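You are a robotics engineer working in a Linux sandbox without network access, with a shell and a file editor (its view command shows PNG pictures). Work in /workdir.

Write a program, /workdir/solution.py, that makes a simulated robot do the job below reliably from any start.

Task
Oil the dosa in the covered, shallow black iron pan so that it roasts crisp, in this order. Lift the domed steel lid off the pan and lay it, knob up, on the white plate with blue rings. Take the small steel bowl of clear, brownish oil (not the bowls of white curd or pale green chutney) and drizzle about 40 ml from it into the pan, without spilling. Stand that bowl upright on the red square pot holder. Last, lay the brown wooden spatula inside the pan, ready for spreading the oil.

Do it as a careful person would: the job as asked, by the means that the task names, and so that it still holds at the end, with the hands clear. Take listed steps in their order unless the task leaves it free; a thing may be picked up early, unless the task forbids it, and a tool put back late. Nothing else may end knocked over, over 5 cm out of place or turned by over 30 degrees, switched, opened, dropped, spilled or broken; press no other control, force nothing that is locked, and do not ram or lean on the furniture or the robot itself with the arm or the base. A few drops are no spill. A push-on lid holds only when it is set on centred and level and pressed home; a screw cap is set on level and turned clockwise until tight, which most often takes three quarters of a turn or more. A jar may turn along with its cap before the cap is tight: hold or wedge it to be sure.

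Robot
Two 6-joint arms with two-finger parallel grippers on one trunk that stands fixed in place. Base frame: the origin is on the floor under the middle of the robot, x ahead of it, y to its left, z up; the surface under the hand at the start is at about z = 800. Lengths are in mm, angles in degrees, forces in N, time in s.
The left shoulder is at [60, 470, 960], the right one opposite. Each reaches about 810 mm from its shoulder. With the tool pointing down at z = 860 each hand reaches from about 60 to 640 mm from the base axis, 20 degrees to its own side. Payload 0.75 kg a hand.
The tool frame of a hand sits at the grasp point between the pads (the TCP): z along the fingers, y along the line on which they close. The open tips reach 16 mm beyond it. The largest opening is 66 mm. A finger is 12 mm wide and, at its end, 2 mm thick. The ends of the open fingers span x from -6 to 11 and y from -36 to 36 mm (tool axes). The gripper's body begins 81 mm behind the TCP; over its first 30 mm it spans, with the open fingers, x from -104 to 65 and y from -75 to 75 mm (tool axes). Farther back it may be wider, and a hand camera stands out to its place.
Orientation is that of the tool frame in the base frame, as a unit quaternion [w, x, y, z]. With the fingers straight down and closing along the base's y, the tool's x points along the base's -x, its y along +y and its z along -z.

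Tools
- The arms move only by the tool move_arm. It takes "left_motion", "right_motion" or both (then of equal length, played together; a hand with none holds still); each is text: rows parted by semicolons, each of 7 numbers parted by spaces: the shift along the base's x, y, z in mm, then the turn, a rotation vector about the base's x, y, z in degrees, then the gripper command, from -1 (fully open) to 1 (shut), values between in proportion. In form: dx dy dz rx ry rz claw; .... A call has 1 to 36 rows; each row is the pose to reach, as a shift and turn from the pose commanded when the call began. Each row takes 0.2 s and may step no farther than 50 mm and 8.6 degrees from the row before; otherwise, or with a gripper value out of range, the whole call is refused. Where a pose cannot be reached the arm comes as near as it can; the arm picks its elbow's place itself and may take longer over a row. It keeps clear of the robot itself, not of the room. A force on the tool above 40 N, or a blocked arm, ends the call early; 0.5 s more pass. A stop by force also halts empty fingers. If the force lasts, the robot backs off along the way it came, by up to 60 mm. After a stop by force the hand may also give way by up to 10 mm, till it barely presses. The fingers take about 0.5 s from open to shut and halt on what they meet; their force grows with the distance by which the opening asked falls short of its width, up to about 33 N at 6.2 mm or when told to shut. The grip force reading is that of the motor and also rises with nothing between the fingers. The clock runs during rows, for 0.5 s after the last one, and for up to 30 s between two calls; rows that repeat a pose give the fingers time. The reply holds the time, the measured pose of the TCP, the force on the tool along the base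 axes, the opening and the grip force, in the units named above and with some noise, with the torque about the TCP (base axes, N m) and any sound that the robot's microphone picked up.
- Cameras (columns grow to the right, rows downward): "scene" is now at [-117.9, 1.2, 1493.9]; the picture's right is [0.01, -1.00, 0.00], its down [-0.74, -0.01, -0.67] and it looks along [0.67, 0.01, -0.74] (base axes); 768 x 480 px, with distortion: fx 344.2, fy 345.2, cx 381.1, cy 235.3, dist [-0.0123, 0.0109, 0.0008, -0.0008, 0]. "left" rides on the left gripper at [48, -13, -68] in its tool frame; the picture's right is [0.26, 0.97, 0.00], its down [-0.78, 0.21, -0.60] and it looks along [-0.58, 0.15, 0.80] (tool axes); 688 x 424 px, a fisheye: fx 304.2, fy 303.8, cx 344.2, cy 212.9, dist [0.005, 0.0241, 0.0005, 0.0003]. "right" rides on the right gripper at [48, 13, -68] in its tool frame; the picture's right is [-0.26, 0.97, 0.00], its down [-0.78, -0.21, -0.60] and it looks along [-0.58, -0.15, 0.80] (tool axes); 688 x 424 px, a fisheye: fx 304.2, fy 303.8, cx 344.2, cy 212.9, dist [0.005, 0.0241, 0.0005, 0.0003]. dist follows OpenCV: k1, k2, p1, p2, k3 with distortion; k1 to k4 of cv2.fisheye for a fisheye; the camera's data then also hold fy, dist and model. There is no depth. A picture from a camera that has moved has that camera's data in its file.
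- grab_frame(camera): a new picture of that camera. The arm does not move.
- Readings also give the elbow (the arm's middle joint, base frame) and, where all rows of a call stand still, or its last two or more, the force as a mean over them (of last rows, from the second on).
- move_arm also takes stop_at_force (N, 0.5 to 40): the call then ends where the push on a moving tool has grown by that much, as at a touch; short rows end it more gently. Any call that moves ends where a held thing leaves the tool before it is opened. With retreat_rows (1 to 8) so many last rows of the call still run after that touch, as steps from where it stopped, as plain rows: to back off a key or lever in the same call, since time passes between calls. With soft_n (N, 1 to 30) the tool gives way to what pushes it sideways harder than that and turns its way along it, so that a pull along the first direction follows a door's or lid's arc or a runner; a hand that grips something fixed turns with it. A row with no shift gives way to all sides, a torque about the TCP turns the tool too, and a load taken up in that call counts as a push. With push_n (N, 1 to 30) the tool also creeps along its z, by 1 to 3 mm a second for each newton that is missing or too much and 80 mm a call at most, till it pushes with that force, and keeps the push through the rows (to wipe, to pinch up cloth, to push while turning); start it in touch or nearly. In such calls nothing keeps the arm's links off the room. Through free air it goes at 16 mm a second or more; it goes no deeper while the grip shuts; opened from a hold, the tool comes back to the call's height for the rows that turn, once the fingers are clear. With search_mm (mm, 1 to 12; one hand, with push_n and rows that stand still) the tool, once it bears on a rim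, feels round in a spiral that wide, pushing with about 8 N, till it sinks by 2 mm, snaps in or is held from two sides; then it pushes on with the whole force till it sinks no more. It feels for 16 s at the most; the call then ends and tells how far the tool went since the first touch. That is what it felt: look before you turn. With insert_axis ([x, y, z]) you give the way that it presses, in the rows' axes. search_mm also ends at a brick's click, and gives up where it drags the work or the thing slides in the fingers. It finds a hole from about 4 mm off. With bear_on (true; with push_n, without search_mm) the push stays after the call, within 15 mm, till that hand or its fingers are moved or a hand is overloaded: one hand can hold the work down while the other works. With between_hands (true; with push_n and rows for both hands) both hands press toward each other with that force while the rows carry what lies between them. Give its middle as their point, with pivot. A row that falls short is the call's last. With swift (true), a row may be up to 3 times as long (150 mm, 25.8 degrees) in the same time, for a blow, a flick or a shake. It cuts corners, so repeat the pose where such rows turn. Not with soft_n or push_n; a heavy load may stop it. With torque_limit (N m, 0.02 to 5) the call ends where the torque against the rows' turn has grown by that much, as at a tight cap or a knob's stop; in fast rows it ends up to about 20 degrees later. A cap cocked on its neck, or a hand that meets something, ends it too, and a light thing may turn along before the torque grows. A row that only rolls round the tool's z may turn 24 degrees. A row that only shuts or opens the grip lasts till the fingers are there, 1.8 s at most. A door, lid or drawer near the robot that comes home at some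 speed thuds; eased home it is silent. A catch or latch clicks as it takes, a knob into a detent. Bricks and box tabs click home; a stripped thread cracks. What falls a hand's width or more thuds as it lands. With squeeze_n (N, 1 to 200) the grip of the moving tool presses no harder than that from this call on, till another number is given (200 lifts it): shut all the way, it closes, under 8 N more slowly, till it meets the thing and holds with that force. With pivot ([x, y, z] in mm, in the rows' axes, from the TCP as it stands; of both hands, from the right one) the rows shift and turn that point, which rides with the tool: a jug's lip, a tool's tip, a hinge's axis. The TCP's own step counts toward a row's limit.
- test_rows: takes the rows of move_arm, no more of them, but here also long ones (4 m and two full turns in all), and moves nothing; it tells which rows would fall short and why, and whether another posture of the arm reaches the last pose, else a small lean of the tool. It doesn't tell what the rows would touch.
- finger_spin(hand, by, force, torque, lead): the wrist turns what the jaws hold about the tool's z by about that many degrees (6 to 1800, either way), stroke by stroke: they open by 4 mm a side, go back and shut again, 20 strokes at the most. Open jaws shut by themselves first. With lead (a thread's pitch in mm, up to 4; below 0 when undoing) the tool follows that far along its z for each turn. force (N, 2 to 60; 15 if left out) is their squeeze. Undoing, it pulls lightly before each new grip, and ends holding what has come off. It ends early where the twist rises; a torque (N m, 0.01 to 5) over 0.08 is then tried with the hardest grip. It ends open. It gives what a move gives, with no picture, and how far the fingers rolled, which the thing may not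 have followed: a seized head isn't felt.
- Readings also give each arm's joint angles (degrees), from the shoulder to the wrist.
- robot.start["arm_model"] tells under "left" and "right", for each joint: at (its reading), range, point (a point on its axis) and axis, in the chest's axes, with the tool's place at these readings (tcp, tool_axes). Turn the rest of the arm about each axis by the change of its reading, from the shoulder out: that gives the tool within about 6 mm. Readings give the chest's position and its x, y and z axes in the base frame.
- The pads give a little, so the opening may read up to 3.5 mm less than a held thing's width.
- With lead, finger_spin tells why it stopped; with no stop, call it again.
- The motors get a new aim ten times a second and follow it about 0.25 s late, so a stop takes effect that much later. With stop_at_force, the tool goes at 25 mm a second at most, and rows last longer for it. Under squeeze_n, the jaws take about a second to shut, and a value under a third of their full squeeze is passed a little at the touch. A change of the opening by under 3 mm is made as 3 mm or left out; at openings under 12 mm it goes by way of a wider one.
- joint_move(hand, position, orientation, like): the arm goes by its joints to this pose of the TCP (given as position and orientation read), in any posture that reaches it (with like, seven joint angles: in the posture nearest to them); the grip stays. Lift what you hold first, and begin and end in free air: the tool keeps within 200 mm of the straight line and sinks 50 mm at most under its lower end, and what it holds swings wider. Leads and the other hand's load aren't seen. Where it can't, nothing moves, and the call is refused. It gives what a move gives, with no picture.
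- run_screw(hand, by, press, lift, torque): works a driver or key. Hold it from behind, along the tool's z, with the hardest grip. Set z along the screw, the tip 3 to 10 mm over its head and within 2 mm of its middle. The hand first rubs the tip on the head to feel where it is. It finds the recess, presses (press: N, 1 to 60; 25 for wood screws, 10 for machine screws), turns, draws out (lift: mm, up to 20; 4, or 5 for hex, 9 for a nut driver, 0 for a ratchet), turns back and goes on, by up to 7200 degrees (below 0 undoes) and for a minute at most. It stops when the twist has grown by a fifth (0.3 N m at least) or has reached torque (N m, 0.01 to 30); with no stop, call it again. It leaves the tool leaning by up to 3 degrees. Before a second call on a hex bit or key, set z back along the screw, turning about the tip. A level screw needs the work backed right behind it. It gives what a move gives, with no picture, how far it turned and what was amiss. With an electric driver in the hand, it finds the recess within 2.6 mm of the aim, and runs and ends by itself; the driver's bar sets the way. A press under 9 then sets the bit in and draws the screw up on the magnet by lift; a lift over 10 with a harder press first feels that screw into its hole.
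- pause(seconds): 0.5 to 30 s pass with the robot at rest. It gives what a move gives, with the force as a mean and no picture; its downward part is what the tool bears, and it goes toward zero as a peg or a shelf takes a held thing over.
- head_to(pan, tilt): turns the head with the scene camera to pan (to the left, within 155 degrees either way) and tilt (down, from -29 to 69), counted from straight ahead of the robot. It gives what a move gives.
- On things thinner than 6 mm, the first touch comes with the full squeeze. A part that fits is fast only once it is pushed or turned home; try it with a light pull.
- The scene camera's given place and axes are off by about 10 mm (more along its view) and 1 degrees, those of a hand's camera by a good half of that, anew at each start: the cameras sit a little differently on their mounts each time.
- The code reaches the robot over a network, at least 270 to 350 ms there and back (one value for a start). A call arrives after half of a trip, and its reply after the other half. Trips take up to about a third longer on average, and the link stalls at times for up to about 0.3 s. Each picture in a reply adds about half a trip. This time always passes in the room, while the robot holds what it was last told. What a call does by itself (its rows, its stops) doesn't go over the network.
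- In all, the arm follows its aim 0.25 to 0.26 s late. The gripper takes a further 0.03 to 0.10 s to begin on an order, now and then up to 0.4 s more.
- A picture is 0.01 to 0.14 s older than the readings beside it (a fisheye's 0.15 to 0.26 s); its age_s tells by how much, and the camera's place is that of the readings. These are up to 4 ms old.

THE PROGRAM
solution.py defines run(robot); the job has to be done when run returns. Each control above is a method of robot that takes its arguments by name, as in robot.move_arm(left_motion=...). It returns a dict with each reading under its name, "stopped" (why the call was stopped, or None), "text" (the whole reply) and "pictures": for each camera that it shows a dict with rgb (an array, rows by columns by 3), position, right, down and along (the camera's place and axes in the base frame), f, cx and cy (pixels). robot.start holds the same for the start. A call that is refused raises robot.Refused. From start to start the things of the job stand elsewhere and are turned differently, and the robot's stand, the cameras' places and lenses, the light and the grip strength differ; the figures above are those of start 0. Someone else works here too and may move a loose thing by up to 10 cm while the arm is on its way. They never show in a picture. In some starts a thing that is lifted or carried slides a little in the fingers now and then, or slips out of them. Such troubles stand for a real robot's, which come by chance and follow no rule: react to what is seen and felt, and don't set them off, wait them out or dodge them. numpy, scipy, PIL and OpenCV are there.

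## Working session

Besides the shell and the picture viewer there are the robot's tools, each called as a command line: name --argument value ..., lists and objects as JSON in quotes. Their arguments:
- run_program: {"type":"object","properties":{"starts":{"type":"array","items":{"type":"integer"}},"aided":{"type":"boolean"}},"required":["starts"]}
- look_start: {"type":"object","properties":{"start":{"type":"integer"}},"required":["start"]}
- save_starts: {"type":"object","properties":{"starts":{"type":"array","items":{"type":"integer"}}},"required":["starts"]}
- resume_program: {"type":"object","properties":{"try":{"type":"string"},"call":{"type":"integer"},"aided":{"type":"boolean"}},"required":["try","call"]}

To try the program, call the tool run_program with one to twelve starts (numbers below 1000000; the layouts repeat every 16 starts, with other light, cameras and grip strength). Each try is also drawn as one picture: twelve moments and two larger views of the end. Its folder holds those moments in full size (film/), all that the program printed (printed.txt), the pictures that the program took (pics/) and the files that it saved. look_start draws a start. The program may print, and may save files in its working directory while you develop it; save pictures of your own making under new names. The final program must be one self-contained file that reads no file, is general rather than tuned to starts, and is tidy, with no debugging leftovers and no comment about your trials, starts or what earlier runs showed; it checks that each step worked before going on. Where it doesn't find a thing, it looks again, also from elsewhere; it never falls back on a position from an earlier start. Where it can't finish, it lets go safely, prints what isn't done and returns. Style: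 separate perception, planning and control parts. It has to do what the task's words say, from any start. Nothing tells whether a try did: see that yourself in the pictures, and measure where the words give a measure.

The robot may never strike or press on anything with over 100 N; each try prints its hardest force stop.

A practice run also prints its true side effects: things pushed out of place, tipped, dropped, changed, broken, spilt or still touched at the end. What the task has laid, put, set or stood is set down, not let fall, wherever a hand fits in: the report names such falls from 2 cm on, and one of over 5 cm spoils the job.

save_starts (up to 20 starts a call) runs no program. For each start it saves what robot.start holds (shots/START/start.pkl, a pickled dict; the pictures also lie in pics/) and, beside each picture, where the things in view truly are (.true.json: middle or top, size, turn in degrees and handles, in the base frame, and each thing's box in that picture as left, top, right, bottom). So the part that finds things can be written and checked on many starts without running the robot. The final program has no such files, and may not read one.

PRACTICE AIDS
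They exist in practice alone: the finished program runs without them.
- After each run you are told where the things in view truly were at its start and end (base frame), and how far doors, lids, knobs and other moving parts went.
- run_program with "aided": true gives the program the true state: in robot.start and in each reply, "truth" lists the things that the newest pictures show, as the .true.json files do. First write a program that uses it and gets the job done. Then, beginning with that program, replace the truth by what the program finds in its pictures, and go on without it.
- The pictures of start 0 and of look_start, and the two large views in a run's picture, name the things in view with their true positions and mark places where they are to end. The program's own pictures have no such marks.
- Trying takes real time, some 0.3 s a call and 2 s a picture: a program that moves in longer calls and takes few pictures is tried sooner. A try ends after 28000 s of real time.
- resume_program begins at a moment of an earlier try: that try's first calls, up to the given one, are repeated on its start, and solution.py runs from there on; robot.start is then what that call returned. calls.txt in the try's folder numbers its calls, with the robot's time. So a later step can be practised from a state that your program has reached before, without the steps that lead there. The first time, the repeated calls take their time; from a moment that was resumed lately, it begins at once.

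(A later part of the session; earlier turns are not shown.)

```bash
cd /workdir && cat src/2b_things.py
```

```text
# --------------------------------------------------------------------------------------
# Perception: the things of the job
# --------------------------------------------------------------------------------------
COUNTER = 800.0
WORKTOP = (at_height([500, -40], COUNTER), (380, 680))  # the middle and reach of a full search
COUNTER_POINTS = shift_grid([180, 560, 0], [20, 20, 1]) + [400, 0, COUNTER]
LID_RADIUS, LID_HEIGHT = 116.0, 824.0
KNOB_RADIUS, KNOB_RISE = 16.8, 56.5
BOWL_RADIUS, BOWL_DEPTH = 47.5, 61.0
HOLDER_THICKNESS = 12.0


def resampled(corners, count, density=(1, 1)):
    """Points on a closed polygon in the plane z = 0, spread with a density along x and along y."""
    corners = np.vstack([corners, corners[:1]])
    run = np.r_[0, np.cumsum(np.linalg.norm(np.diff(corners, axis=0) * density, axis=1))]
    at = np.linspace(0, run[-1], count, endpoint=False)
    return np.stack([np.interp(at, run, corners[:, 0]), np.interp(at, run, corners[:, 1]), 0 * at], 1)


def circle(radius, z=0.0, count=96):
    return ring([0, 0, z], radius, count=count)[0]


def rounded_square(half, corner):
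    points = circle(corner)
    return resampled((points + np.sign(points + 1e-6) * (half - corner))[:, :2], 96)


def mirrored(side):
    side = np.array(side, float)
    return resampled(np.vstack([side * [1, -1], side[::-1]]), 120, (1, 4))


class Thing(NamedTuple):
    """How a thing looks: its outline (anticlockwise) at its height, the turn after which that
    repeats, the image in which it is lighter than its ground, and a test of its colours.
    bulk encloses the whole thing."""
    name: str
    outline: np.ndarray
    height: float
    image: Callable
    looks_right: Callable
    contrast: float
    least_support: float = 0.5
    period: float = 0.0
    rounding: float = 0.0
    bulk: np.ndarray = None

    def known(self):
        """The thing close to where it is known to be: its outline then is enough."""
        return self._replace(looks_right=lambda view, pose: True, least_support=0.6)

    def edges(self, pose, eye=None):
        """The outline's points, tangents and inward directions, as it shows to an eye."""
        tangents = unit(np.roll(self.outline, -1, 0) - np.roll(self.outline, 1, 0)) @ pose.R.T
        points, inward = pose.out(self.outline), np.cross(pose.R[:, 2], tangents)
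        if eye is not None:
            grazed = unit(np.cross(tangents, eye - points))
            points = points + self.rounding * (inward + grazed)
        return points, tangents, inward


def step_across(view, image, pose, inner, outer):
    return view.typical(image, pose.out(inner)) - view.typical(image, pose.out(outer))


def is_ringed_plate(view, pose):
    blueness = view.tint(BLUE, RED, 0.5)
    rings = max(step_across(view, blueness, pose, circle(r), circle(128 if r < 120 else 90))
                for r in range(98, 126, 2))
    return step_across(view, view.shade(), pose, circle(114), circle(142)) > 0.8 and rings > 0.0


def has_knob(view, pose):
    return step_across(view, view.shade(), pose, circle(6, KNOB_RISE), circle(70, 25)) < -0.45


def crowns_dome(view, pose):
    """A dark knob with bright, colourless steel all round it."""
    dome = pose.out(np.vstack([circle(60, -28), circle(80, -36), circle(100, -46)]))
    shade = view.shade()
    return (view.typical(shade, dome, 0.05) - view.typical(shade, pose.out(circle(7))) > 0.3
            and view.typical(redness(view), dome) < 0.1)


def is_red(view, pose):
    return step_across(view, view.tint(RED, GREEN), pose, circle(52), circle(100)) > 0.45


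def is_wooden(view, pose):
    handle = np.linspace([-100, 0, 0], [100, 0, 0], 40)
    beside = np.vstack([handle + [0, 28, 0], handle - [0, 28, 0]])
    return 0.08 < step_across(view, redness(view), pose, handle, beside) < 0.6


def lies_on_dosa(view, pose):
    handle = np.linspace([-70, 0, 0], [70, 0, 0], 30)
    return all(step_across(view, view.shade(), pose, handle, handle + [0, aside, 0]) < -0.2
               for aside in (-22, 22))


def holds_oil(view, pose):
    """Yellow-brown where the bowl's floor shows, yellower there than the far wall and the
    outside, and darker than curd or chutney would be."""
    nearer = unit(view.pose.p - pose.p) * [1, 1, 0]
    floor, far_wall, outside = (pose.p + circle(r) + nearer * d for r, d in ((15, 28), (5, -46), (6, 80)))
    yellowness, shade = view.tint(RED, BLUE), view.shade()
    plain = max(view.typical(yellowness, far_wall), view.typical(yellowness, outside))
    return (view.typical(yellowness, floor, 0.7) - plain > 0.1
            and abs(view.typical(view.tint(RED, GREEN), floor) - 0.1) < 0.25
            and view.typical(shade, pose.out(circle(30))) - view.typical(shade, COUNTER_POINTS) < 0.8)


def is_dosa(view, pose):
    return (step_across(view, view.tint(RED, BLUE), pose, circle(70), circle(110, 10)) > 0.2
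            and step_across(view, view.tint(RED, GREEN), pose, circle(70), circle(110, 10)) < 0.45
            and step_across(view, view.shade(), pose, circle(70), circle(110, 10)) > 0.5)


def redness(view):
    tint = view.tint(RED, GREEN)
    return np.clip(tint - view.typical(tint, COUNTER_POINTS), 0, 1)


def darkness(view):
    return -view.shade()


def whiteness(view):
    """Brightness without thin dark lines, such as the plate's rings."""
    return cv2.morphologyEx(view.shade(), cv2.MORPH_CLOSE,
                            cv2.getStructuringElement(cv2.MORPH_ELLIPSE, (7, 7)))


PLATE = Thing("plate", circle(130), 823, whiteness, is_ringed_plate, 0.12, 0.6)
LID = Thing("lid", circle(LID_RADIUS), LID_HEIGHT, View.shade, has_knob, 0.08, 0.6)
KNOB = Thing("lid's knob", circle(KNOB_RADIUS, count=48), LID_HEIGHT + KNOB_RISE, darkness,
             crowns_dome, 0.1, rounding=4.0,
             bulk=np.vstack([circle(LID_RADIUS + 3, -KNOB_RISE), circle(75, -25), circle(20, 3)]))
BOWL = Thing("oil bowl", circle(BOWL_RADIUS), COUNTER + BOWL_DEPTH, View.shade, holds_oil, 0.05,
             bulk=np.vstack([circle(BOWL_RADIUS + 4), circle(44, -BOWL_DEPTH)]))
DOSA = Thing("pan with the dosa", circle(94), 806, View.shade, is_dosa, 0.12, 0.3)
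HOLDER = Thing("pot holder", rounded_square(70, 36), 807, redness, is_red, 0.06, period=90, rounding=4.0)
SPATULA = Thing("spatula", mirrored([(-113, 5), (-50, 6.5), (53, 7.5), (78, 16.5), (108, 19), (113, 15)]),
                807, redness, is_wooden, 0.025, 0.45, period=360, rounding=5.0,
                bulk=box((-118, 118), (-22, 22), (-8, 8)))
STANDING_BOWL = BOWL.known()._replace(height=BOWL.height + HOLDER_THICKNESS, least_support=0.5)
LAID_SPATULA = SPATULA._replace(height=815, image=darkness, looks_right=lies_on_dosa, contrast=0.06)


def likely_places(view, image, thing, near, reach, yaw):
    """Places and turns at which a thing's outline matches the picture, seen from above."""
    step = 2.0
    half = int(np.abs(thing.outline).max() * 1.3 / step) + 2
    xs, ys = (np.arange(-r - half * step, r + half * step, step) for r in reach)
    places = np.stack(np.meshgrid(xs, ys, 0.0, indexing="ij"), -1)[:, :, 0] + near
    pixels = view.project(places)
    seen = cv2.erode(view.shows(pixels).astype(np.float32), np.ones((3, 3)))
    slopes = np.gradient(cv2.GaussianBlur(view.sample(image, pixels), (0, 0), 1.2))
    size = np.hypot(*slopes) + 1e-6
    layers = [slope * seen * np.tanh(size / (0.6 * thing.contrast)) / size for slope in slopes] + [seen]
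    yaws = np.arange(0, max(thing.period, 1), 6.0) if yaw is None else yaw + np.arange(-24, 25, 4.0)
    scores = []
    for each in yaws:
        points, _, inward = thing.edges(Pose(np.zeros(3), turn([0, 0, each])))
        cells = tuple(np.round(points[:, :2] / step).astype(int).T + half)
        sums = []
        for layer, weight in zip(layers, (inward[:, 0], inward[:, 1], 1.0)):
            kernel = np.zeros((2 * half + 1,) * 2, np.float32)
            np.add.at(kernel, cells, weight)
            sums.append(cv2.filter2D(layer, -1, kernel)[half:-half, half:-half])
        scores.append((sums[0] + sums[1]) / np.maximum(sums[2], 0.45 * len(points)))
    places = places[half:-half, half:-half].reshape(-1, 3)
    best, turns = np.max(scores, 0).ravel(), yaws[np.argmax(scores, 0).ravel()]
    return [Found(places[i], UP, best[i], turns[i]) for i in peaks(places, best, 200, 20.0)
            if best[i] > 0.15]


def fit_thing(view, image, thing, guess, reaches, tilt=2.0):
    """Fits a thing's outline. A hand's view tells its distance and tilt as well; from the head,
    its distance is better taken from the height at which it lies."""
    sight = unit(guess.centre - view.pose.p)
    spread = np.array([30, 30, 10, tilt, tilt, 5] if view.fisheye else [30, 30, 12, 0.3, 0.3, 5])

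    def placed(x):
        return Found(guess.centre + [x[0], x[1], 0] + x[2] * sight, turn([x[3], x[4], 0]) @ guess.axis,
                     0.0, guess.yaw + x[5] * (thing.period > 0), thing)

    x, support = fit_outline(view, image, lambda x: thing.edges(placed(x).pose, view.pose.p),
                             np.zeros(6), spread, reaches, thing.contrast)
    return placed(x * [1, 1, view.fisheye, 1, 1, 1])._replace(support=support)


def follow_up(view, thing, guess, reach, tilt=3.0):
    """The best fit of a thing near a guess in a hand's view; reach is across and along the sight."""
    sight = unit(guess.centre - view.pose.p)
    across = unit(np.cross(sight, guess.axis + [0.01, 0.0, 0.0]))
    distance = np.linalg.norm(guess.centre - view.pose.p)
    step = max(2.2 * distance / view.focal[0], reach[0] / 24)
    steps = [step, step, step * distance / np.abs(thing.outline).max()]
    shifts = shift_grid([reach[0], *reach], steps, np.stack([across, np.cross(sight, across), sight], 1))
    image = thing.image(view)
    coarse = cv2.GaussianBlur(image, (0, 0), 1.0)
    guesses = []
    for lean in (-tilt, 0, tilt):
        leaning = guess._replace(axis=turn(across * lean) @ guess.axis)
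        outline = [part[::2] for part in thing.edges(leaning.pose, view.pose.p)]
        scores = shift_scores(view, coarse, outline, shifts, thing.contrast)
        guesses += [leaning._replace(centre=guess.centre + shifts[i], support=scores[i])
                    for i in peaks(shifts, scores, 3, 3 * step)]
    guesses.sort(key=lambda found: -found.support)
    return max((fit_thing(view, image, thing, each, (5, 3.5, 2.5, 1.5), tilt) for each in guesses[:5]),
               key=lambda found: found.support)


def find(view, thing, near=WORKTOP[0], reach=WORKTOP[1], yaw=None):
    """The best place within reach of a point at which the picture shows a thing, or None."""
    image = thing.image(view)
    places = likely_places(view, image, thing, at_height(near, thing.height), reach, yaw)
    alike = (place for place in places if thing.looks_right(view, place.pose))
    reaches = (10, 6, 4, 2.5, 1.5) if view.fisheye else (5, 3, 2, 1.5)
    fits = [fit_thing(view, image, thing, place, reaches) for place in islice(alike, 6)]
    for found in sorted(fits, key=lambda fit: -fit.support):
        if found.support >= thing.least_support and thing.looks_right(view, found.pose):
            return found
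    return None
```

```bash
cd /workdir && cat src/2c_oil.py src/3a_arm.py src/3b_poses.py
```

```text
# --------------------------------------------------------------------------------------
# Perception: the held bowl and the oil in it, seen from the side
# --------------------------------------------------------------------------------------
def arc(first, last, step=4.0):
    """Level unit vectors through a range of headings."""
    return np.array([toward(heading) for heading in np.arange(first, last + 0.1, step)])


def wall_radius(depth):
    """The bowl's outer radius at a depth under its rim."""
    return 44.5 - 0.082 * depth


def facing(bowl, eye):
    """The bowl's frame, with x toward an eye. The other hand's fingers are on its y side."""
    across = unit(np.cross(bowl.axis, eye - bowl.centre))
    return Pose(bowl.centre, np.stack([np.cross(across, bowl.axis), across, bowl.axis], 1))


RIM_ARC, NEAR_ARC, HEEL_ARC, OIL_ARC = arc(-216, 56), arc(-60, 52), arc(-68, 60), arc(148, 236, 1.5)


def bowl_outline(bowl, eye):
    """Both edges of the bright rim, and the dark heel and sides against the dosa."""
    pose = facing(bowl, eye)
    eye = pose.into(eye)
    heel = HEEL_ARC * 37.0 - 48.9 * UP
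    grazed = unit(np.cross(np.cross(UP, HEEL_ARC), eye - heel))
    parts = [(RIM_ARC * BOWL_RADIUS, np.cross(UP, RIM_ARC), -RIM_ARC),
             (NEAR_ARC * 44.6, np.cross(UP, NEAR_ARC), NEAR_ARC),
             (heel + 3.4 * grazed, np.cross(UP, HEEL_ARC), grazed)]
    for side, top in ((-1, 18), (1, 36)):
        depths = np.arange(top, 48, 3.0)[:, None]
        outward = toward(side * np.degrees(np.arccos(wall_radius(0) / max(eye[0], 50)))) + 0 * depths
        parts.append((outward * wall_radius(depths) - depths * UP, UP + 0 * depths, outward))
    points, tangents, light_side = map(np.vstack, zip(*parts))
    return pose.out(points), tangents @ pose.R.T, light_side @ pose.R.T


def fit_held_bowl(view, guess):
    def placed(x):
        return guess._replace(centre=guess.centre + x[:3], axis=turn([x[3], x[4], 0]) @ guess.axis)

    x, support = fit_outline(view, view.shade(), lambda x: bowl_outline(placed(x), view.pose.p),
                             np.zeros(5), np.array([15, 15, 15, 8, 8]), (4, 3, 2, 1.5, 1.5), 0.05)
    return placed(x)._replace(support=support)


def find_held_bowl(view, guess):
    """The bowl's pose near a guess of it, which may be well off if the bowl has slid."""
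    sight = unit(guess.centre - view.pose.p)
    across = unit(np.cross(sight, UP))
    shifts = shift_grid([39, 39, 30], [1.5, 1.5, 7.5], np.stack([across, np.cross(sight, across), sight], 1))
    guesses = []
    for roll in (-7, 0, 7):
        for pitch in (-14, -7, 0, 7, 14):
            leaning = guess._replace(axis=turn(across * pitch + np.cross(UP, across) * roll) @ guess.axis)
            outline = [part[::3] for part in bowl_outline(leaning, view.pose.p)]
            scores = shift_scores(view, view.shade(1.3), outline, shifts, 0.05)
            guesses += [leaning._replace(centre=guess.centre + shifts[i], support=scores[i])
                        for i in peaks(shifts, scores, 2, 6.0)]
    guesses.sort(key=lambda found: -found.support)
    return max((fit_held_bowl(view, each) for each in guesses[:6]), key=lambda found: found.support)


def oil_line(pose, depth, up):
    """Where a surface with the normal up, at a depth on the bowl's axis, meets the far wall."""
    up = up @ pose.R
    depths = (depth + wall_radius(depth) * (OIL_ARC @ up) / up[2])[:, None]
    points = OIL_ARC * (wall_radius(depths) - 0.7) - depths * UP
    return pose.out(points), np.cross(UP, OIL_ARC) @ pose.R.T, np.tile(pose.R[:, 2], (len(points), 1))


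class Oil(NamedTuple):
    """The oil's surface: its depth under the middle of the rim, and its normal."""
    depth: float
    up: np.ndarray
    support: float


def find_oil(view, bowl):
    """The line under which the far wall turns darker and yellower."""
    pose, shade, yellowness = facing(bowl, view.pose.p), view.shade(), view.tint(GREEN, BLUE)

    def up(slope):
        return turn(slope * unit(pose.R[:, 0] * [1, 1, 0])) @ UP

    depths, guesses = np.arange(2, 52, 0.5), []
    for slope in np.arange(-6, 6.1, 1.5):
        pixels = view.project(np.array([oil_line(pose, depth, up(slope))[0] for depth in depths]))
        light, yellow = view.sample(shade, pixels), np.median(view.sample(yellowness, pixels), 1)
        drop = np.mean(np.tanh((np.roll(light, 2, 0) - np.roll(light, -2, 0)) / 0.1), 1)
        tinged = np.roll(yellow, -12) - np.roll(yellow, 4)
        scores = (drop + np.tanh(tinged / 0.1))[10:-14]
        guesses.append((scores.max(), depths[10 + np.argmax(scores)], slope))
    _, depth, slope = max(guesses)
    x, support = fit_outline(view, shade, lambda x: oil_line(pose, depth + x[0], up(x[1])),
                             [0, slope], np.array([5.0, 3.0]), (2, 1.5, 1.5), 0.025)
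    return Oil(depth + x[0], up(x[1]), support)


# --------------------------------------------------------------------------------------
# Planning: the arm and its paths
# --------------------------------------------------------------------------------------
MAX_ROWS = 36
EMPTY_OPENING = 1.5
# Paces: mean mm and degrees for each row.
BRISK, STEADY, GENTLE, CREEP = (28.0, 5.0), (14.0, 3.0), (6.0, 1.5), (2.5, 0.6)


class Arm:
    """The three joints that carry the wrist: waist, shoulder and elbow."""

    def __init__(self, start, name):
        model = start["arm_model"][name]
        shoulder, elbow, wrist = (np.array(model["point"][i], float) for i in (1, 3, 5))
        self.shoulder = shoulder + start["chest position"]
        self.upper = np.linalg.norm(elbow - shoulder)
        self.fore = np.linalg.norm(wrist - elbow)
        self.hand = np.linalg.norm(model["tcp"] - wrist)

    def to_wrist(self, pose):
        return pose.out([0, 0, -self.hand]) - self.shoulder

    def spare(self, pose):
        """How much farther the wrist could stretch."""
        return self.upper + self.fore - np.linalg.norm(self.to_wrist(pose))

    def bearing(self, point):
        return heading_of(point - self.shoulder)

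    def angles(self, pose):
        """Heading, the upper arm's dip and the elbow's bend."""
        wrist = self.to_wrist(pose)
        a, b = self.upper, self.fore
        d = min(np.linalg.norm(wrist), a + b - 1e-3)
        dip = -np.arcsin(wrist[2] / np.linalg.norm(wrist)) - np.arccos((a*a + d*d - b*b) / (2*a*d))
        bend = np.arccos((d*d - a*a - b*b) / (2*a*b))
        return np.r_[heading_of(wrist), np.degrees([dip, bend])]

    def lead(self, pose, slack):
        """How far each joint's aim must lie ahead of it: friction and, at the shoulder, sag."""
        reach = np.linalg.norm(self.to_wrist(pose)[:2])
        play = np.array([0.15, np.interp(reach, [250, 600], [0.65, 1.1]), 0.25])
        return play * slack - [0, np.interp(reach, [250, 600], [0.0, 0.7]), 0]

    def nudged(self, pose, by):
        """The pose after the three joints have turned a little."""
        heading, dip, _ = self.angles(pose)
        axis = toward(heading + 90)
        elbow = self.shoulder + turn(axis * dip) @ toward(heading) * self.upper
        pose = pose.turned(axis * by[2], elbow).turned(axis * by[1], self.shoulder)
        return pose.turned(UP * by[0], self.shoulder)


def straight_path(start, goal, pace, pivot=(0, 0, 0)):
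    """Poses that carry a point of the tool along a straight line, easing in and out."""
    a, b = start.out(pivot), goal.out(pivot)
    spin = turn_vector(goal.R @ start.R.T)
    count = int(max(np.linalg.norm(b - a) / pace[0], np.linalg.norm(spin) / pace[1])) + 1
    path = []
    for t in np.arange(1, count + 1) / count:
        share = t - 0.6 * np.sin(2 * np.pi * t) / (2 * np.pi)
        R = turn(spin * share) @ start.R
        path.append(Pose(a + share * (b - a) - R @ np.asarray(pivot, float), R))
    return path


# --------------------------------------------------------------------------------------
# Planning: where the hands go
# --------------------------------------------------------------------------------------
HEAD_TILT = 47.0
LID_LIFT = 28.0
BOWL_OPENING = SPATULA_OPENING = 40.0
BOWL_SAG = 7.0  # how far the bowl rolls in the fingers as they take its weight
BOWL_LEAN = 45.0
SPATULA_BALANCE = 8.0  # from its middle toward the blade


def upright(centre, heading):
    return Pose(np.asarray(centre, float), turn([0, 0, heading]))


def lean_of(pose):
    return angle_between(pose.R[:, 2], -UP)


def heading_of_tool(pose):
    return heading_of(np.cross(pose.R[:, 1], UP))


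def spaced(corners, step):
    """Points along straight legs, at most step apart."""
    for a, b in zip(corners, corners[1:]):
        count = int(np.ceil((apart(a, b) - 2) / step))
        yield from (a + (b - a) * k / count for k in range(1, count + 1))


def rest_pose(hand):
    return Pose(np.array([300.0, 460.0 * hand.side, 1120.0]), tool_axes(0, 20))


def wall_poses(hand):
    """Poses in which the fingers stand out against the bare wall."""
    y, headings = (400.0, (-12, -28)) if hand.side > 0 else (-310.0, (30, 46))
    return [Pose(np.array([395.0, y, 1220.0]), tool_axes(heading, 72)) for heading in headings]


def search_poses(hand):
    """Poses from which a hand's camera sees its half of the counter."""
    return [Pose(np.array([x, y * hand.side, 1080.0]), tool_axes(-heading * hand.side, 12))
            for x, y, heading in ((260, 400, 0), (300, 140, 30), (480, 220, 25))]


def standing_off(pose, back, up):
    """A pose drawn back, against the way the fingers lean, and up."""
    return pose.shifted(up * UP - back * toward(heading_of_tool(pose)))


def knob_grip(hand, knob):
    pose = hand.leaning(knob + [0, 0, 25], hand.arm.bearing(knob), 15)
    return Pose(knob - [0, 0, 1], pose.R)


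def bowl_heading(hand, point):
    """The right hand comes at the bowl from the right: far out so that it passes between stove
    and jar, nearer in so that its wrist stays bent."""
    return float(np.interp(point[0], [520, 640], [hand.arm.bearing(point) + 33, 45]))


def bowl_overlook(rim):
    return Pose(np.minimum(rim + [-130, -60, 165], [570, 0, 1100]), tool_axes(35, 25))


def bowl_grip(hand, bowl):
    """One finger inside and one outside the wall on the bowl's left. The more the fingers have
    to lean, the less deep they can go before the inner one meets the rim behind it."""
    heading = bowl_heading(hand, bowl.centre)
    wall = bowl.centre + 45 * toward(heading + 90) - 3 * toward(heading)
    pose = hand.leaning(wall, heading, BOWL_LEAN, 23)
    pose = pose.shifted((0.6 * (lean_of(pose) - BOWL_LEAN) - 8.5) * UP)
    return pose.turned(turn_vector(swing(UP, bowl.axis)), bowl.centre)


def bowl_route(hand, start, goal, pan):
    """Straight out from between stove and jar, then to the goal, no higher than need be."""
    corner = np.r_[np.clip(540, start[0] - 120, start[0]), start[1:]]
    for point in spaced([start, corner, goal], 25):
        rise = np.interp(min(apart(point, pan), apart(point, goal)), [215, 275], [37, 25])
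        yield upright(at_height(point, BOWL.height + rise), bowl_heading(hand, point))


def pouring_place(hand, dosa):
    """The oil runs down the outer wall, so the lip stands beyond the dosa's middle. The dosa is
    the bowl's background for the left camera."""
    heading = bowl_heading(hand, dosa)
    centre = dosa + 15 * toward(heading + 90) + 24 * toward(heading)
    return upright(at_height(centre, BOWL.height + 36), heading)


def tipped(bowl, angle):
    """A bowl tipped about its lip, which lies opposite the fingers."""
    return bowl.turned(angle * bowl.R[:, 0], bowl.out([0, -BOWL_RADIUS, 0]))


def watch_pose(hand, bowl):
    """The left camera looks into the held bowl from the side, clear of the other hand."""
    heading = heading_of(bowl.R[:, 0])
    axes = tool_axes(heading - 167, 27)
    return Pose(bowl.p + 160 * toward(heading + 15) + 145 * UP - axes @ hand.mount.p, axes)


def spatula_grip(hand, spatula, pan):
    """Across the handle where it balances, finger ends on the counter, leaning along it as much
    as the arm needs to reach the pan."""
    lean = lean_of(hand.leaning(at_height(pan, 860), hand.arm.bearing(pan), 18, 40))
    axes = tool_axes(60 + wrap(2 * (spatula.yaw - 60)) / 2, lean)
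    ends = at_height(spatula.pose.out([SPATULA_BALANCE, 0, 0]), spatula.centre[2] - 6)
    return Pose(ends - axes @ [3.0, 0.0, 16.0] + 5 * np.sin(np.radians(lean)) * UP, axes)


def spatula_route(start, goal, bowl):
    """Low over the counter and the pan's rim, but over the bowl if that is in the way."""
    first = heading_of(start.R[:, 0])
    spin = wrap(heading_of(goal.R[:, 0]) - first)
    for point in spaced([start.p, goal.p], 45):
        pose = upright(point, first + spin * apart(point, start.p) / apart(goal.p, start.p))
        room = min(apart(bowl, part) for part in pose.out(np.outer(np.arange(-160, 161, 10), [1, 0, 0])))
        yield pose._replace(p=at_height(point, SPATULA.height + np.interp(room, [75, 100], [95, 42])))


# --------------------------------------------------------------------------------------
# Planning: how far to tip the bowl
# --------------------------------------------------------------------------------------
class Dose:
    """Keeps count of the oil poured, by the fall of its level in the upright bowl.

    Tipped by an angle, the bowl keeps the oil that lies under a level plane through its lip."""
    WANTED = 40.0
    ML_PER_MM = 5.45
    LIP = 41.6  # the fall of that plane on the bowl's axis, for a slope of one

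    def __init__(self):
        self.first = self.depth = None
        self.bias = None  # by how much the bowl acts as if it were tipped farther

    @property
    def poured(self):
        return 0.0 if self.first is None else (self.depth - self.first) * self.ML_PER_MM

    @property
    def complete(self):
        return self.poured >= self.WANTED - 3

    def angle_for(self, depth):
        return float(np.degrees(np.arctan2(depth, self.LIP)))

    def note(self, depth, angle=None):
        """Takes in a new level; angle is how far the bowl has been tipped since the last."""
        if self.first is None:
            self.first = depth
        elif angle is None:
            self.bias = None
        elif depth - self.depth > 0.4:
            self.bias = self.angle_for(depth) - angle
        else:
            self.bias = self.angle_for(depth) - angle - (1.0 if self.poured > 25 else 2.0)
        self.depth = depth

    def next_angle(self):
        """Only part of what is missing, till the bowl has shown how it pours."""
        missing = self.WANTED - self.poured
        share = 0.4 if self.bias is None else 0.7 if missing > 30 else 1.0
        return self.angle_for(self.depth + share * missing / self.ML_PER_MM) - (self.bias or 0.0)
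```

```bash
cd /workdir && cat src/4_control.py
```

```text
# --------------------------------------------------------------------------------------
# Control: hands and head
# --------------------------------------------------------------------------------------
class Trouble(Exception):
    """Something went wrong with a step; it may be worth another try."""


class Hand:
    """One arm with its gripper and camera, steered in closed loop on its readings."""

    def __init__(self, body, name):
        self.body, self.name = body, name
        self.side = 1 if name == "left" else -1
        self.arm = Arm(body.robot.start, name)
        self.mount = STATED_MOUNT[name]
        self.skew = np.eye(3)  # turns the tool's read axes into its true ones
        self.offset = np.zeros(3)  # from where the head sees a place to where this arm reads it
        self.slack = np.zeros(3)  # where waist, shoulder and elbow stand in their play, -1 to 1
        self.claw = -1.0
        self.load = None  # the thing that the fingers hold
        self.held = None  # its pose in the tool frame
        self.narrowest = 0.0  # the least opening of a firm grip on it
        self.parted = None  # where the last load was let go or lost

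    def reading(self, what):
        return self.body.readings[f"{self.name}_{what}"]

    @property
    def pose(self):
        w, x, y, z = self.reading("orientation")
        return Pose(np.array(self.reading("position"), float),
                    self.skew @ Rotation.from_quat([x, y, z, w]).as_matrix())

    @property
    def opening(self):
        return self.reading("grip_width")

    @property
    def load_pose(self):
        return self.pose.then(self.held)

    @property
    def firm(self):
        return self.opening >= self.narrowest

    @property
    def stretched(self):
        return self.arm.spare(self.as_read(self.pose)) < 48

    def bulk(self):
        """Convex parts that together enclose the arm and its load, where the head sees them."""
        pose, half = self.pose, self.opening / 2
        parts = [np.vstack([box((-4, 12), (-half - 5, half + 5), [18]),
                            box((-37, 25), (-half - 40, half + 40), [-81])]),
                 box((-45, 45), (-75, 75), (-135, -81)), box((-104, 75), (-35, 35), (-135, -60))]
        parts = [pose.out(part) for part in parts]
        joints = [pose.out([0, 0, -135]), pose.out([0, 0, -self.arm.hand]),
                  np.array(self.reading("elbow")), self.arm.shoulder]
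        girth = box(*[(-26, 26)] * 3)
        parts += [np.vstack([a + girth, b + girth]) for a, b in zip(joints, joints[1:])]
        parts += [self.load_pose.out(self.load.bulk)] if self.load else []
        return [part - self.offset for part in parts]

    def as_read(self, pose):
        return Pose(pose.p, self.skew.T @ pose.R)

    def leaning(self, point, heading, least, spare=20.0):
        """The pose at a point with the smallest lean that leaves the arm some stretch to spare."""
        for lean in np.arange(least, 66.0):
            pose = Pose(np.asarray(point, float), tool_axes(heading, lean))
            if self.arm.spare(self.as_read(pose)) >= spare:
                break
        return pose

    def picture(self):
        return View(self.body.robot.grab_frame(camera=self.name)["pictures"][self.name])

    def look(self):
        view = self.picture()
        read = view.pose.then(STATED_MOUNT[self.name].inverse())
        view.pose = Pose(read.p, self.skew @ read.R).then(self.mount)
        view.hidden = finger_mask(view, self.mount, self.opening)
        return view

    def level_by(self, found):
        """Learns the hand's true tilt from a level thing that it has just seen; returns its place.
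        A thing that seems to lean more than a hand can be off does lean."""
        if angle_between(found.axis, UP) > 7.5:
            return found
        correction, tcp = swing(found.axis, UP), self.pose.p
        self.skew = correction @ self.skew
        return found._replace(centre=tcp + correction @ (found.centre - tcp), axis=UP)

    def match(self, seen, read):
        """Learns the offset from one place as the head sees it and as this arm reads it."""
        if apart(seen, read) > 60:
            raise Trouble("something has been moved")
        self.offset = (read - seen) * [1, 1, 0]

    def _rows(self, path):
        """Rows for a path, led by the play of every joint that changes its direction."""
        start = self.as_read(self.pose)
        angles, slack = self.arm.angles(start), self.slack
        lead = self.arm.lead(start, slack)
        rows, last = [], np.zeros(6)
        for pose in map(self.as_read, path):
            ahead = self.arm.angles(pose)
            slack = np.clip(slack + (ahead - angles) / 0.1, -1, 1)
            angles = ahead
            led = self.arm.nudged(pose, self.arm.lead(pose, slack) - lead)
            row = np.r_[led.p - start.p, turn_vector(led.R @ start.R.T)]
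            parts = int(max(np.linalg.norm(row[:3] - last[:3]) / 48,
                            np.linalg.norm(row[3:] - last[3:]) / 8.3)) + 1
            rows += [last + (row - last) * k / parts for k in range(1, parts + 1)]
            last = row
        return rows, slack

    def _play(self, rows, **options):
        """Runs rows in as many calls as they need; tells why they were stopped, if they were."""
        done, stopped = np.zeros(6), None
        for first in range(0, len(rows), MAX_ROWS):
            chunk = rows[first:first + MAX_ROWS]
            text = ";".join(" ".join(f"{v:.2f}" for v in (
                *(row[:3] - done[:3]), *turn_vector(turn(row[3:]) @ turn(done[3:]).T), self.claw))
                for row in chunk)
            stopped = self.body.call("move_arm", **{f"{self.name}_motion": text}, **options).get("stopped")
            if self.load and self.opening < EMPTY_OPENING:
                lost, self.load, self.parted = self.load, None, self.load_pose.p
                raise Trouble(f"the {lost.name} slipped out of the fingers")
            if stopped:
                self.slack = np.array([0.0, 0.64, 0.0])  # the aim is now where the arm stands
                break
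            done = chunk[-1]
        return stopped

    def follow(self, path, rest=1, **options):
        rows, self.slack = self._rows(path)
        return self._play(rows + [rows[-1]] * rest, **options)

    def move(self, goal, pace=BRISK, pivot=(0, 0, 0)):
        """A stretched arm is now and then stopped by its own friction; it then starts anew."""
        for _ in range(3):
            stopped = self.follow(straight_path(self.pose, goal, pace, pivot))
            if not stopped:
                return
            if not self.stretched:
                break
        raise Trouble(f"the {self.name} arm was stopped: {stopped}")

    def reach(self, goal, pace=BRISK, pivot=(0, 0, 0), within=2.5, tries=4):
        """Moves to a pose and corrects till the readings agree with it."""
        for _ in range(tries):
            self.move(goal, pace, pivot)
            if (np.linalg.norm(self.pose.p - goal.p) < within and
                    np.linalg.norm(turn_vector(self.pose.R @ goal.R.T)) < 0.5 * within):
                break

    def draw_in(self):
        """Near full stretch, the joints' friction reads as an overload when shoulder and elbow
        fold together. So they take turns: the shoulder lifts, the elbow lowers and draws in."""
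        base = self.pose
        for _ in range(8):
            if not self.stretched:
                break
            heading, dip, bend = self.arm.angles(self.as_read(self.pose))
            back = 20 * np.tan(np.radians(dip + bend)) / np.cos(np.radians(heading))
            self.move(Pose(at_height(self.pose.p, base.p[2] + 20) + [1.5, 0, 0], base.R), GENTLE)
            self.move(Pose(np.r_[self.pose.p[0] - back, base.p[1:]], base.R), GENTLE)

    def carry(self, goal, pace, within=4.0, tries=2):
        """Takes the load to a pose."""
        self.reach(goal.then(self.held.inverse()), pace, self.held.p, within, tries)

    def convey(self, route, pace):
        """Carries in short moves, so that the load keeps its height and a failing grip is felt."""
        for pose in route:
            self.carry(pose, pace, tries=1)
            if not self.firm:
                raise Trouble(f"the {self.load.name} is slipping")

    def lower(self, gap):
        """Goes down till the load or the fingers rest on what lies about gap below.

        The soft joints tell the touch better than the force reading does: the hand stays behind
        its aim, and presses with about a newton for each millimetre of that lag."""
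        floor = self.pose.p[2] - gap - 32
        self.move(self.pose.shifted(min(4 - gap, 0) * UP), GENTLE)
        sunk = []
        while len(sunk) < 3 or sum(sunk[-3:]) > 3.0:
            if self.pose.p[2] < floor:
                raise Trouble(f"the {self.name} hand met nothing as it went down")
            height = self.pose.p[2]
            self.move(self.pose.shifted(-3.5 * UP), CREEP)
            sunk.append(height - self.pose.p[2])
        self._play([np.r_[0, 0, 6.0, 0, 0, 0]] * 2)

    def set_opening(self, width):
        self.claw = float(np.clip(1 - 2 * width / FULL_OPENING, -1, 1))
        self._play([np.zeros(6)] * 3)

    def grasp(self, thing, pose, narrowest, widest):
        """Shuts the fingers on a thing that stands at a pose."""
        before = self.opening
        self.set_opening(0)
        if not narrowest <= self.opening <= widest:
            self.set_opening(before)
            raise Trouble(f"the fingers missed the {thing.name}")
        self.load, self.held, self.narrowest = thing, self.pose.inverse().then(pose), narrowest

    def release(self):
        self.load, self.parted = None, self.load_pose.p
        self.set_opening(self.opening + 34)


class Body:
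    """The robot: two hands, the head's camera and the newest readings."""

    def __init__(self, robot):
        self.robot = robot
        self.readings = dict(robot.start)
        self.left, self.right = Hand(self, "left"), Hand(self, "right")

    def call(self, tool, **arguments):
        reply = getattr(self.robot, tool)(**arguments)
        self.readings.update(reply)
        return reply

    def look(self):
        return View(self.robot.grab_frame(camera="scene")["pictures"]["scene"])
```

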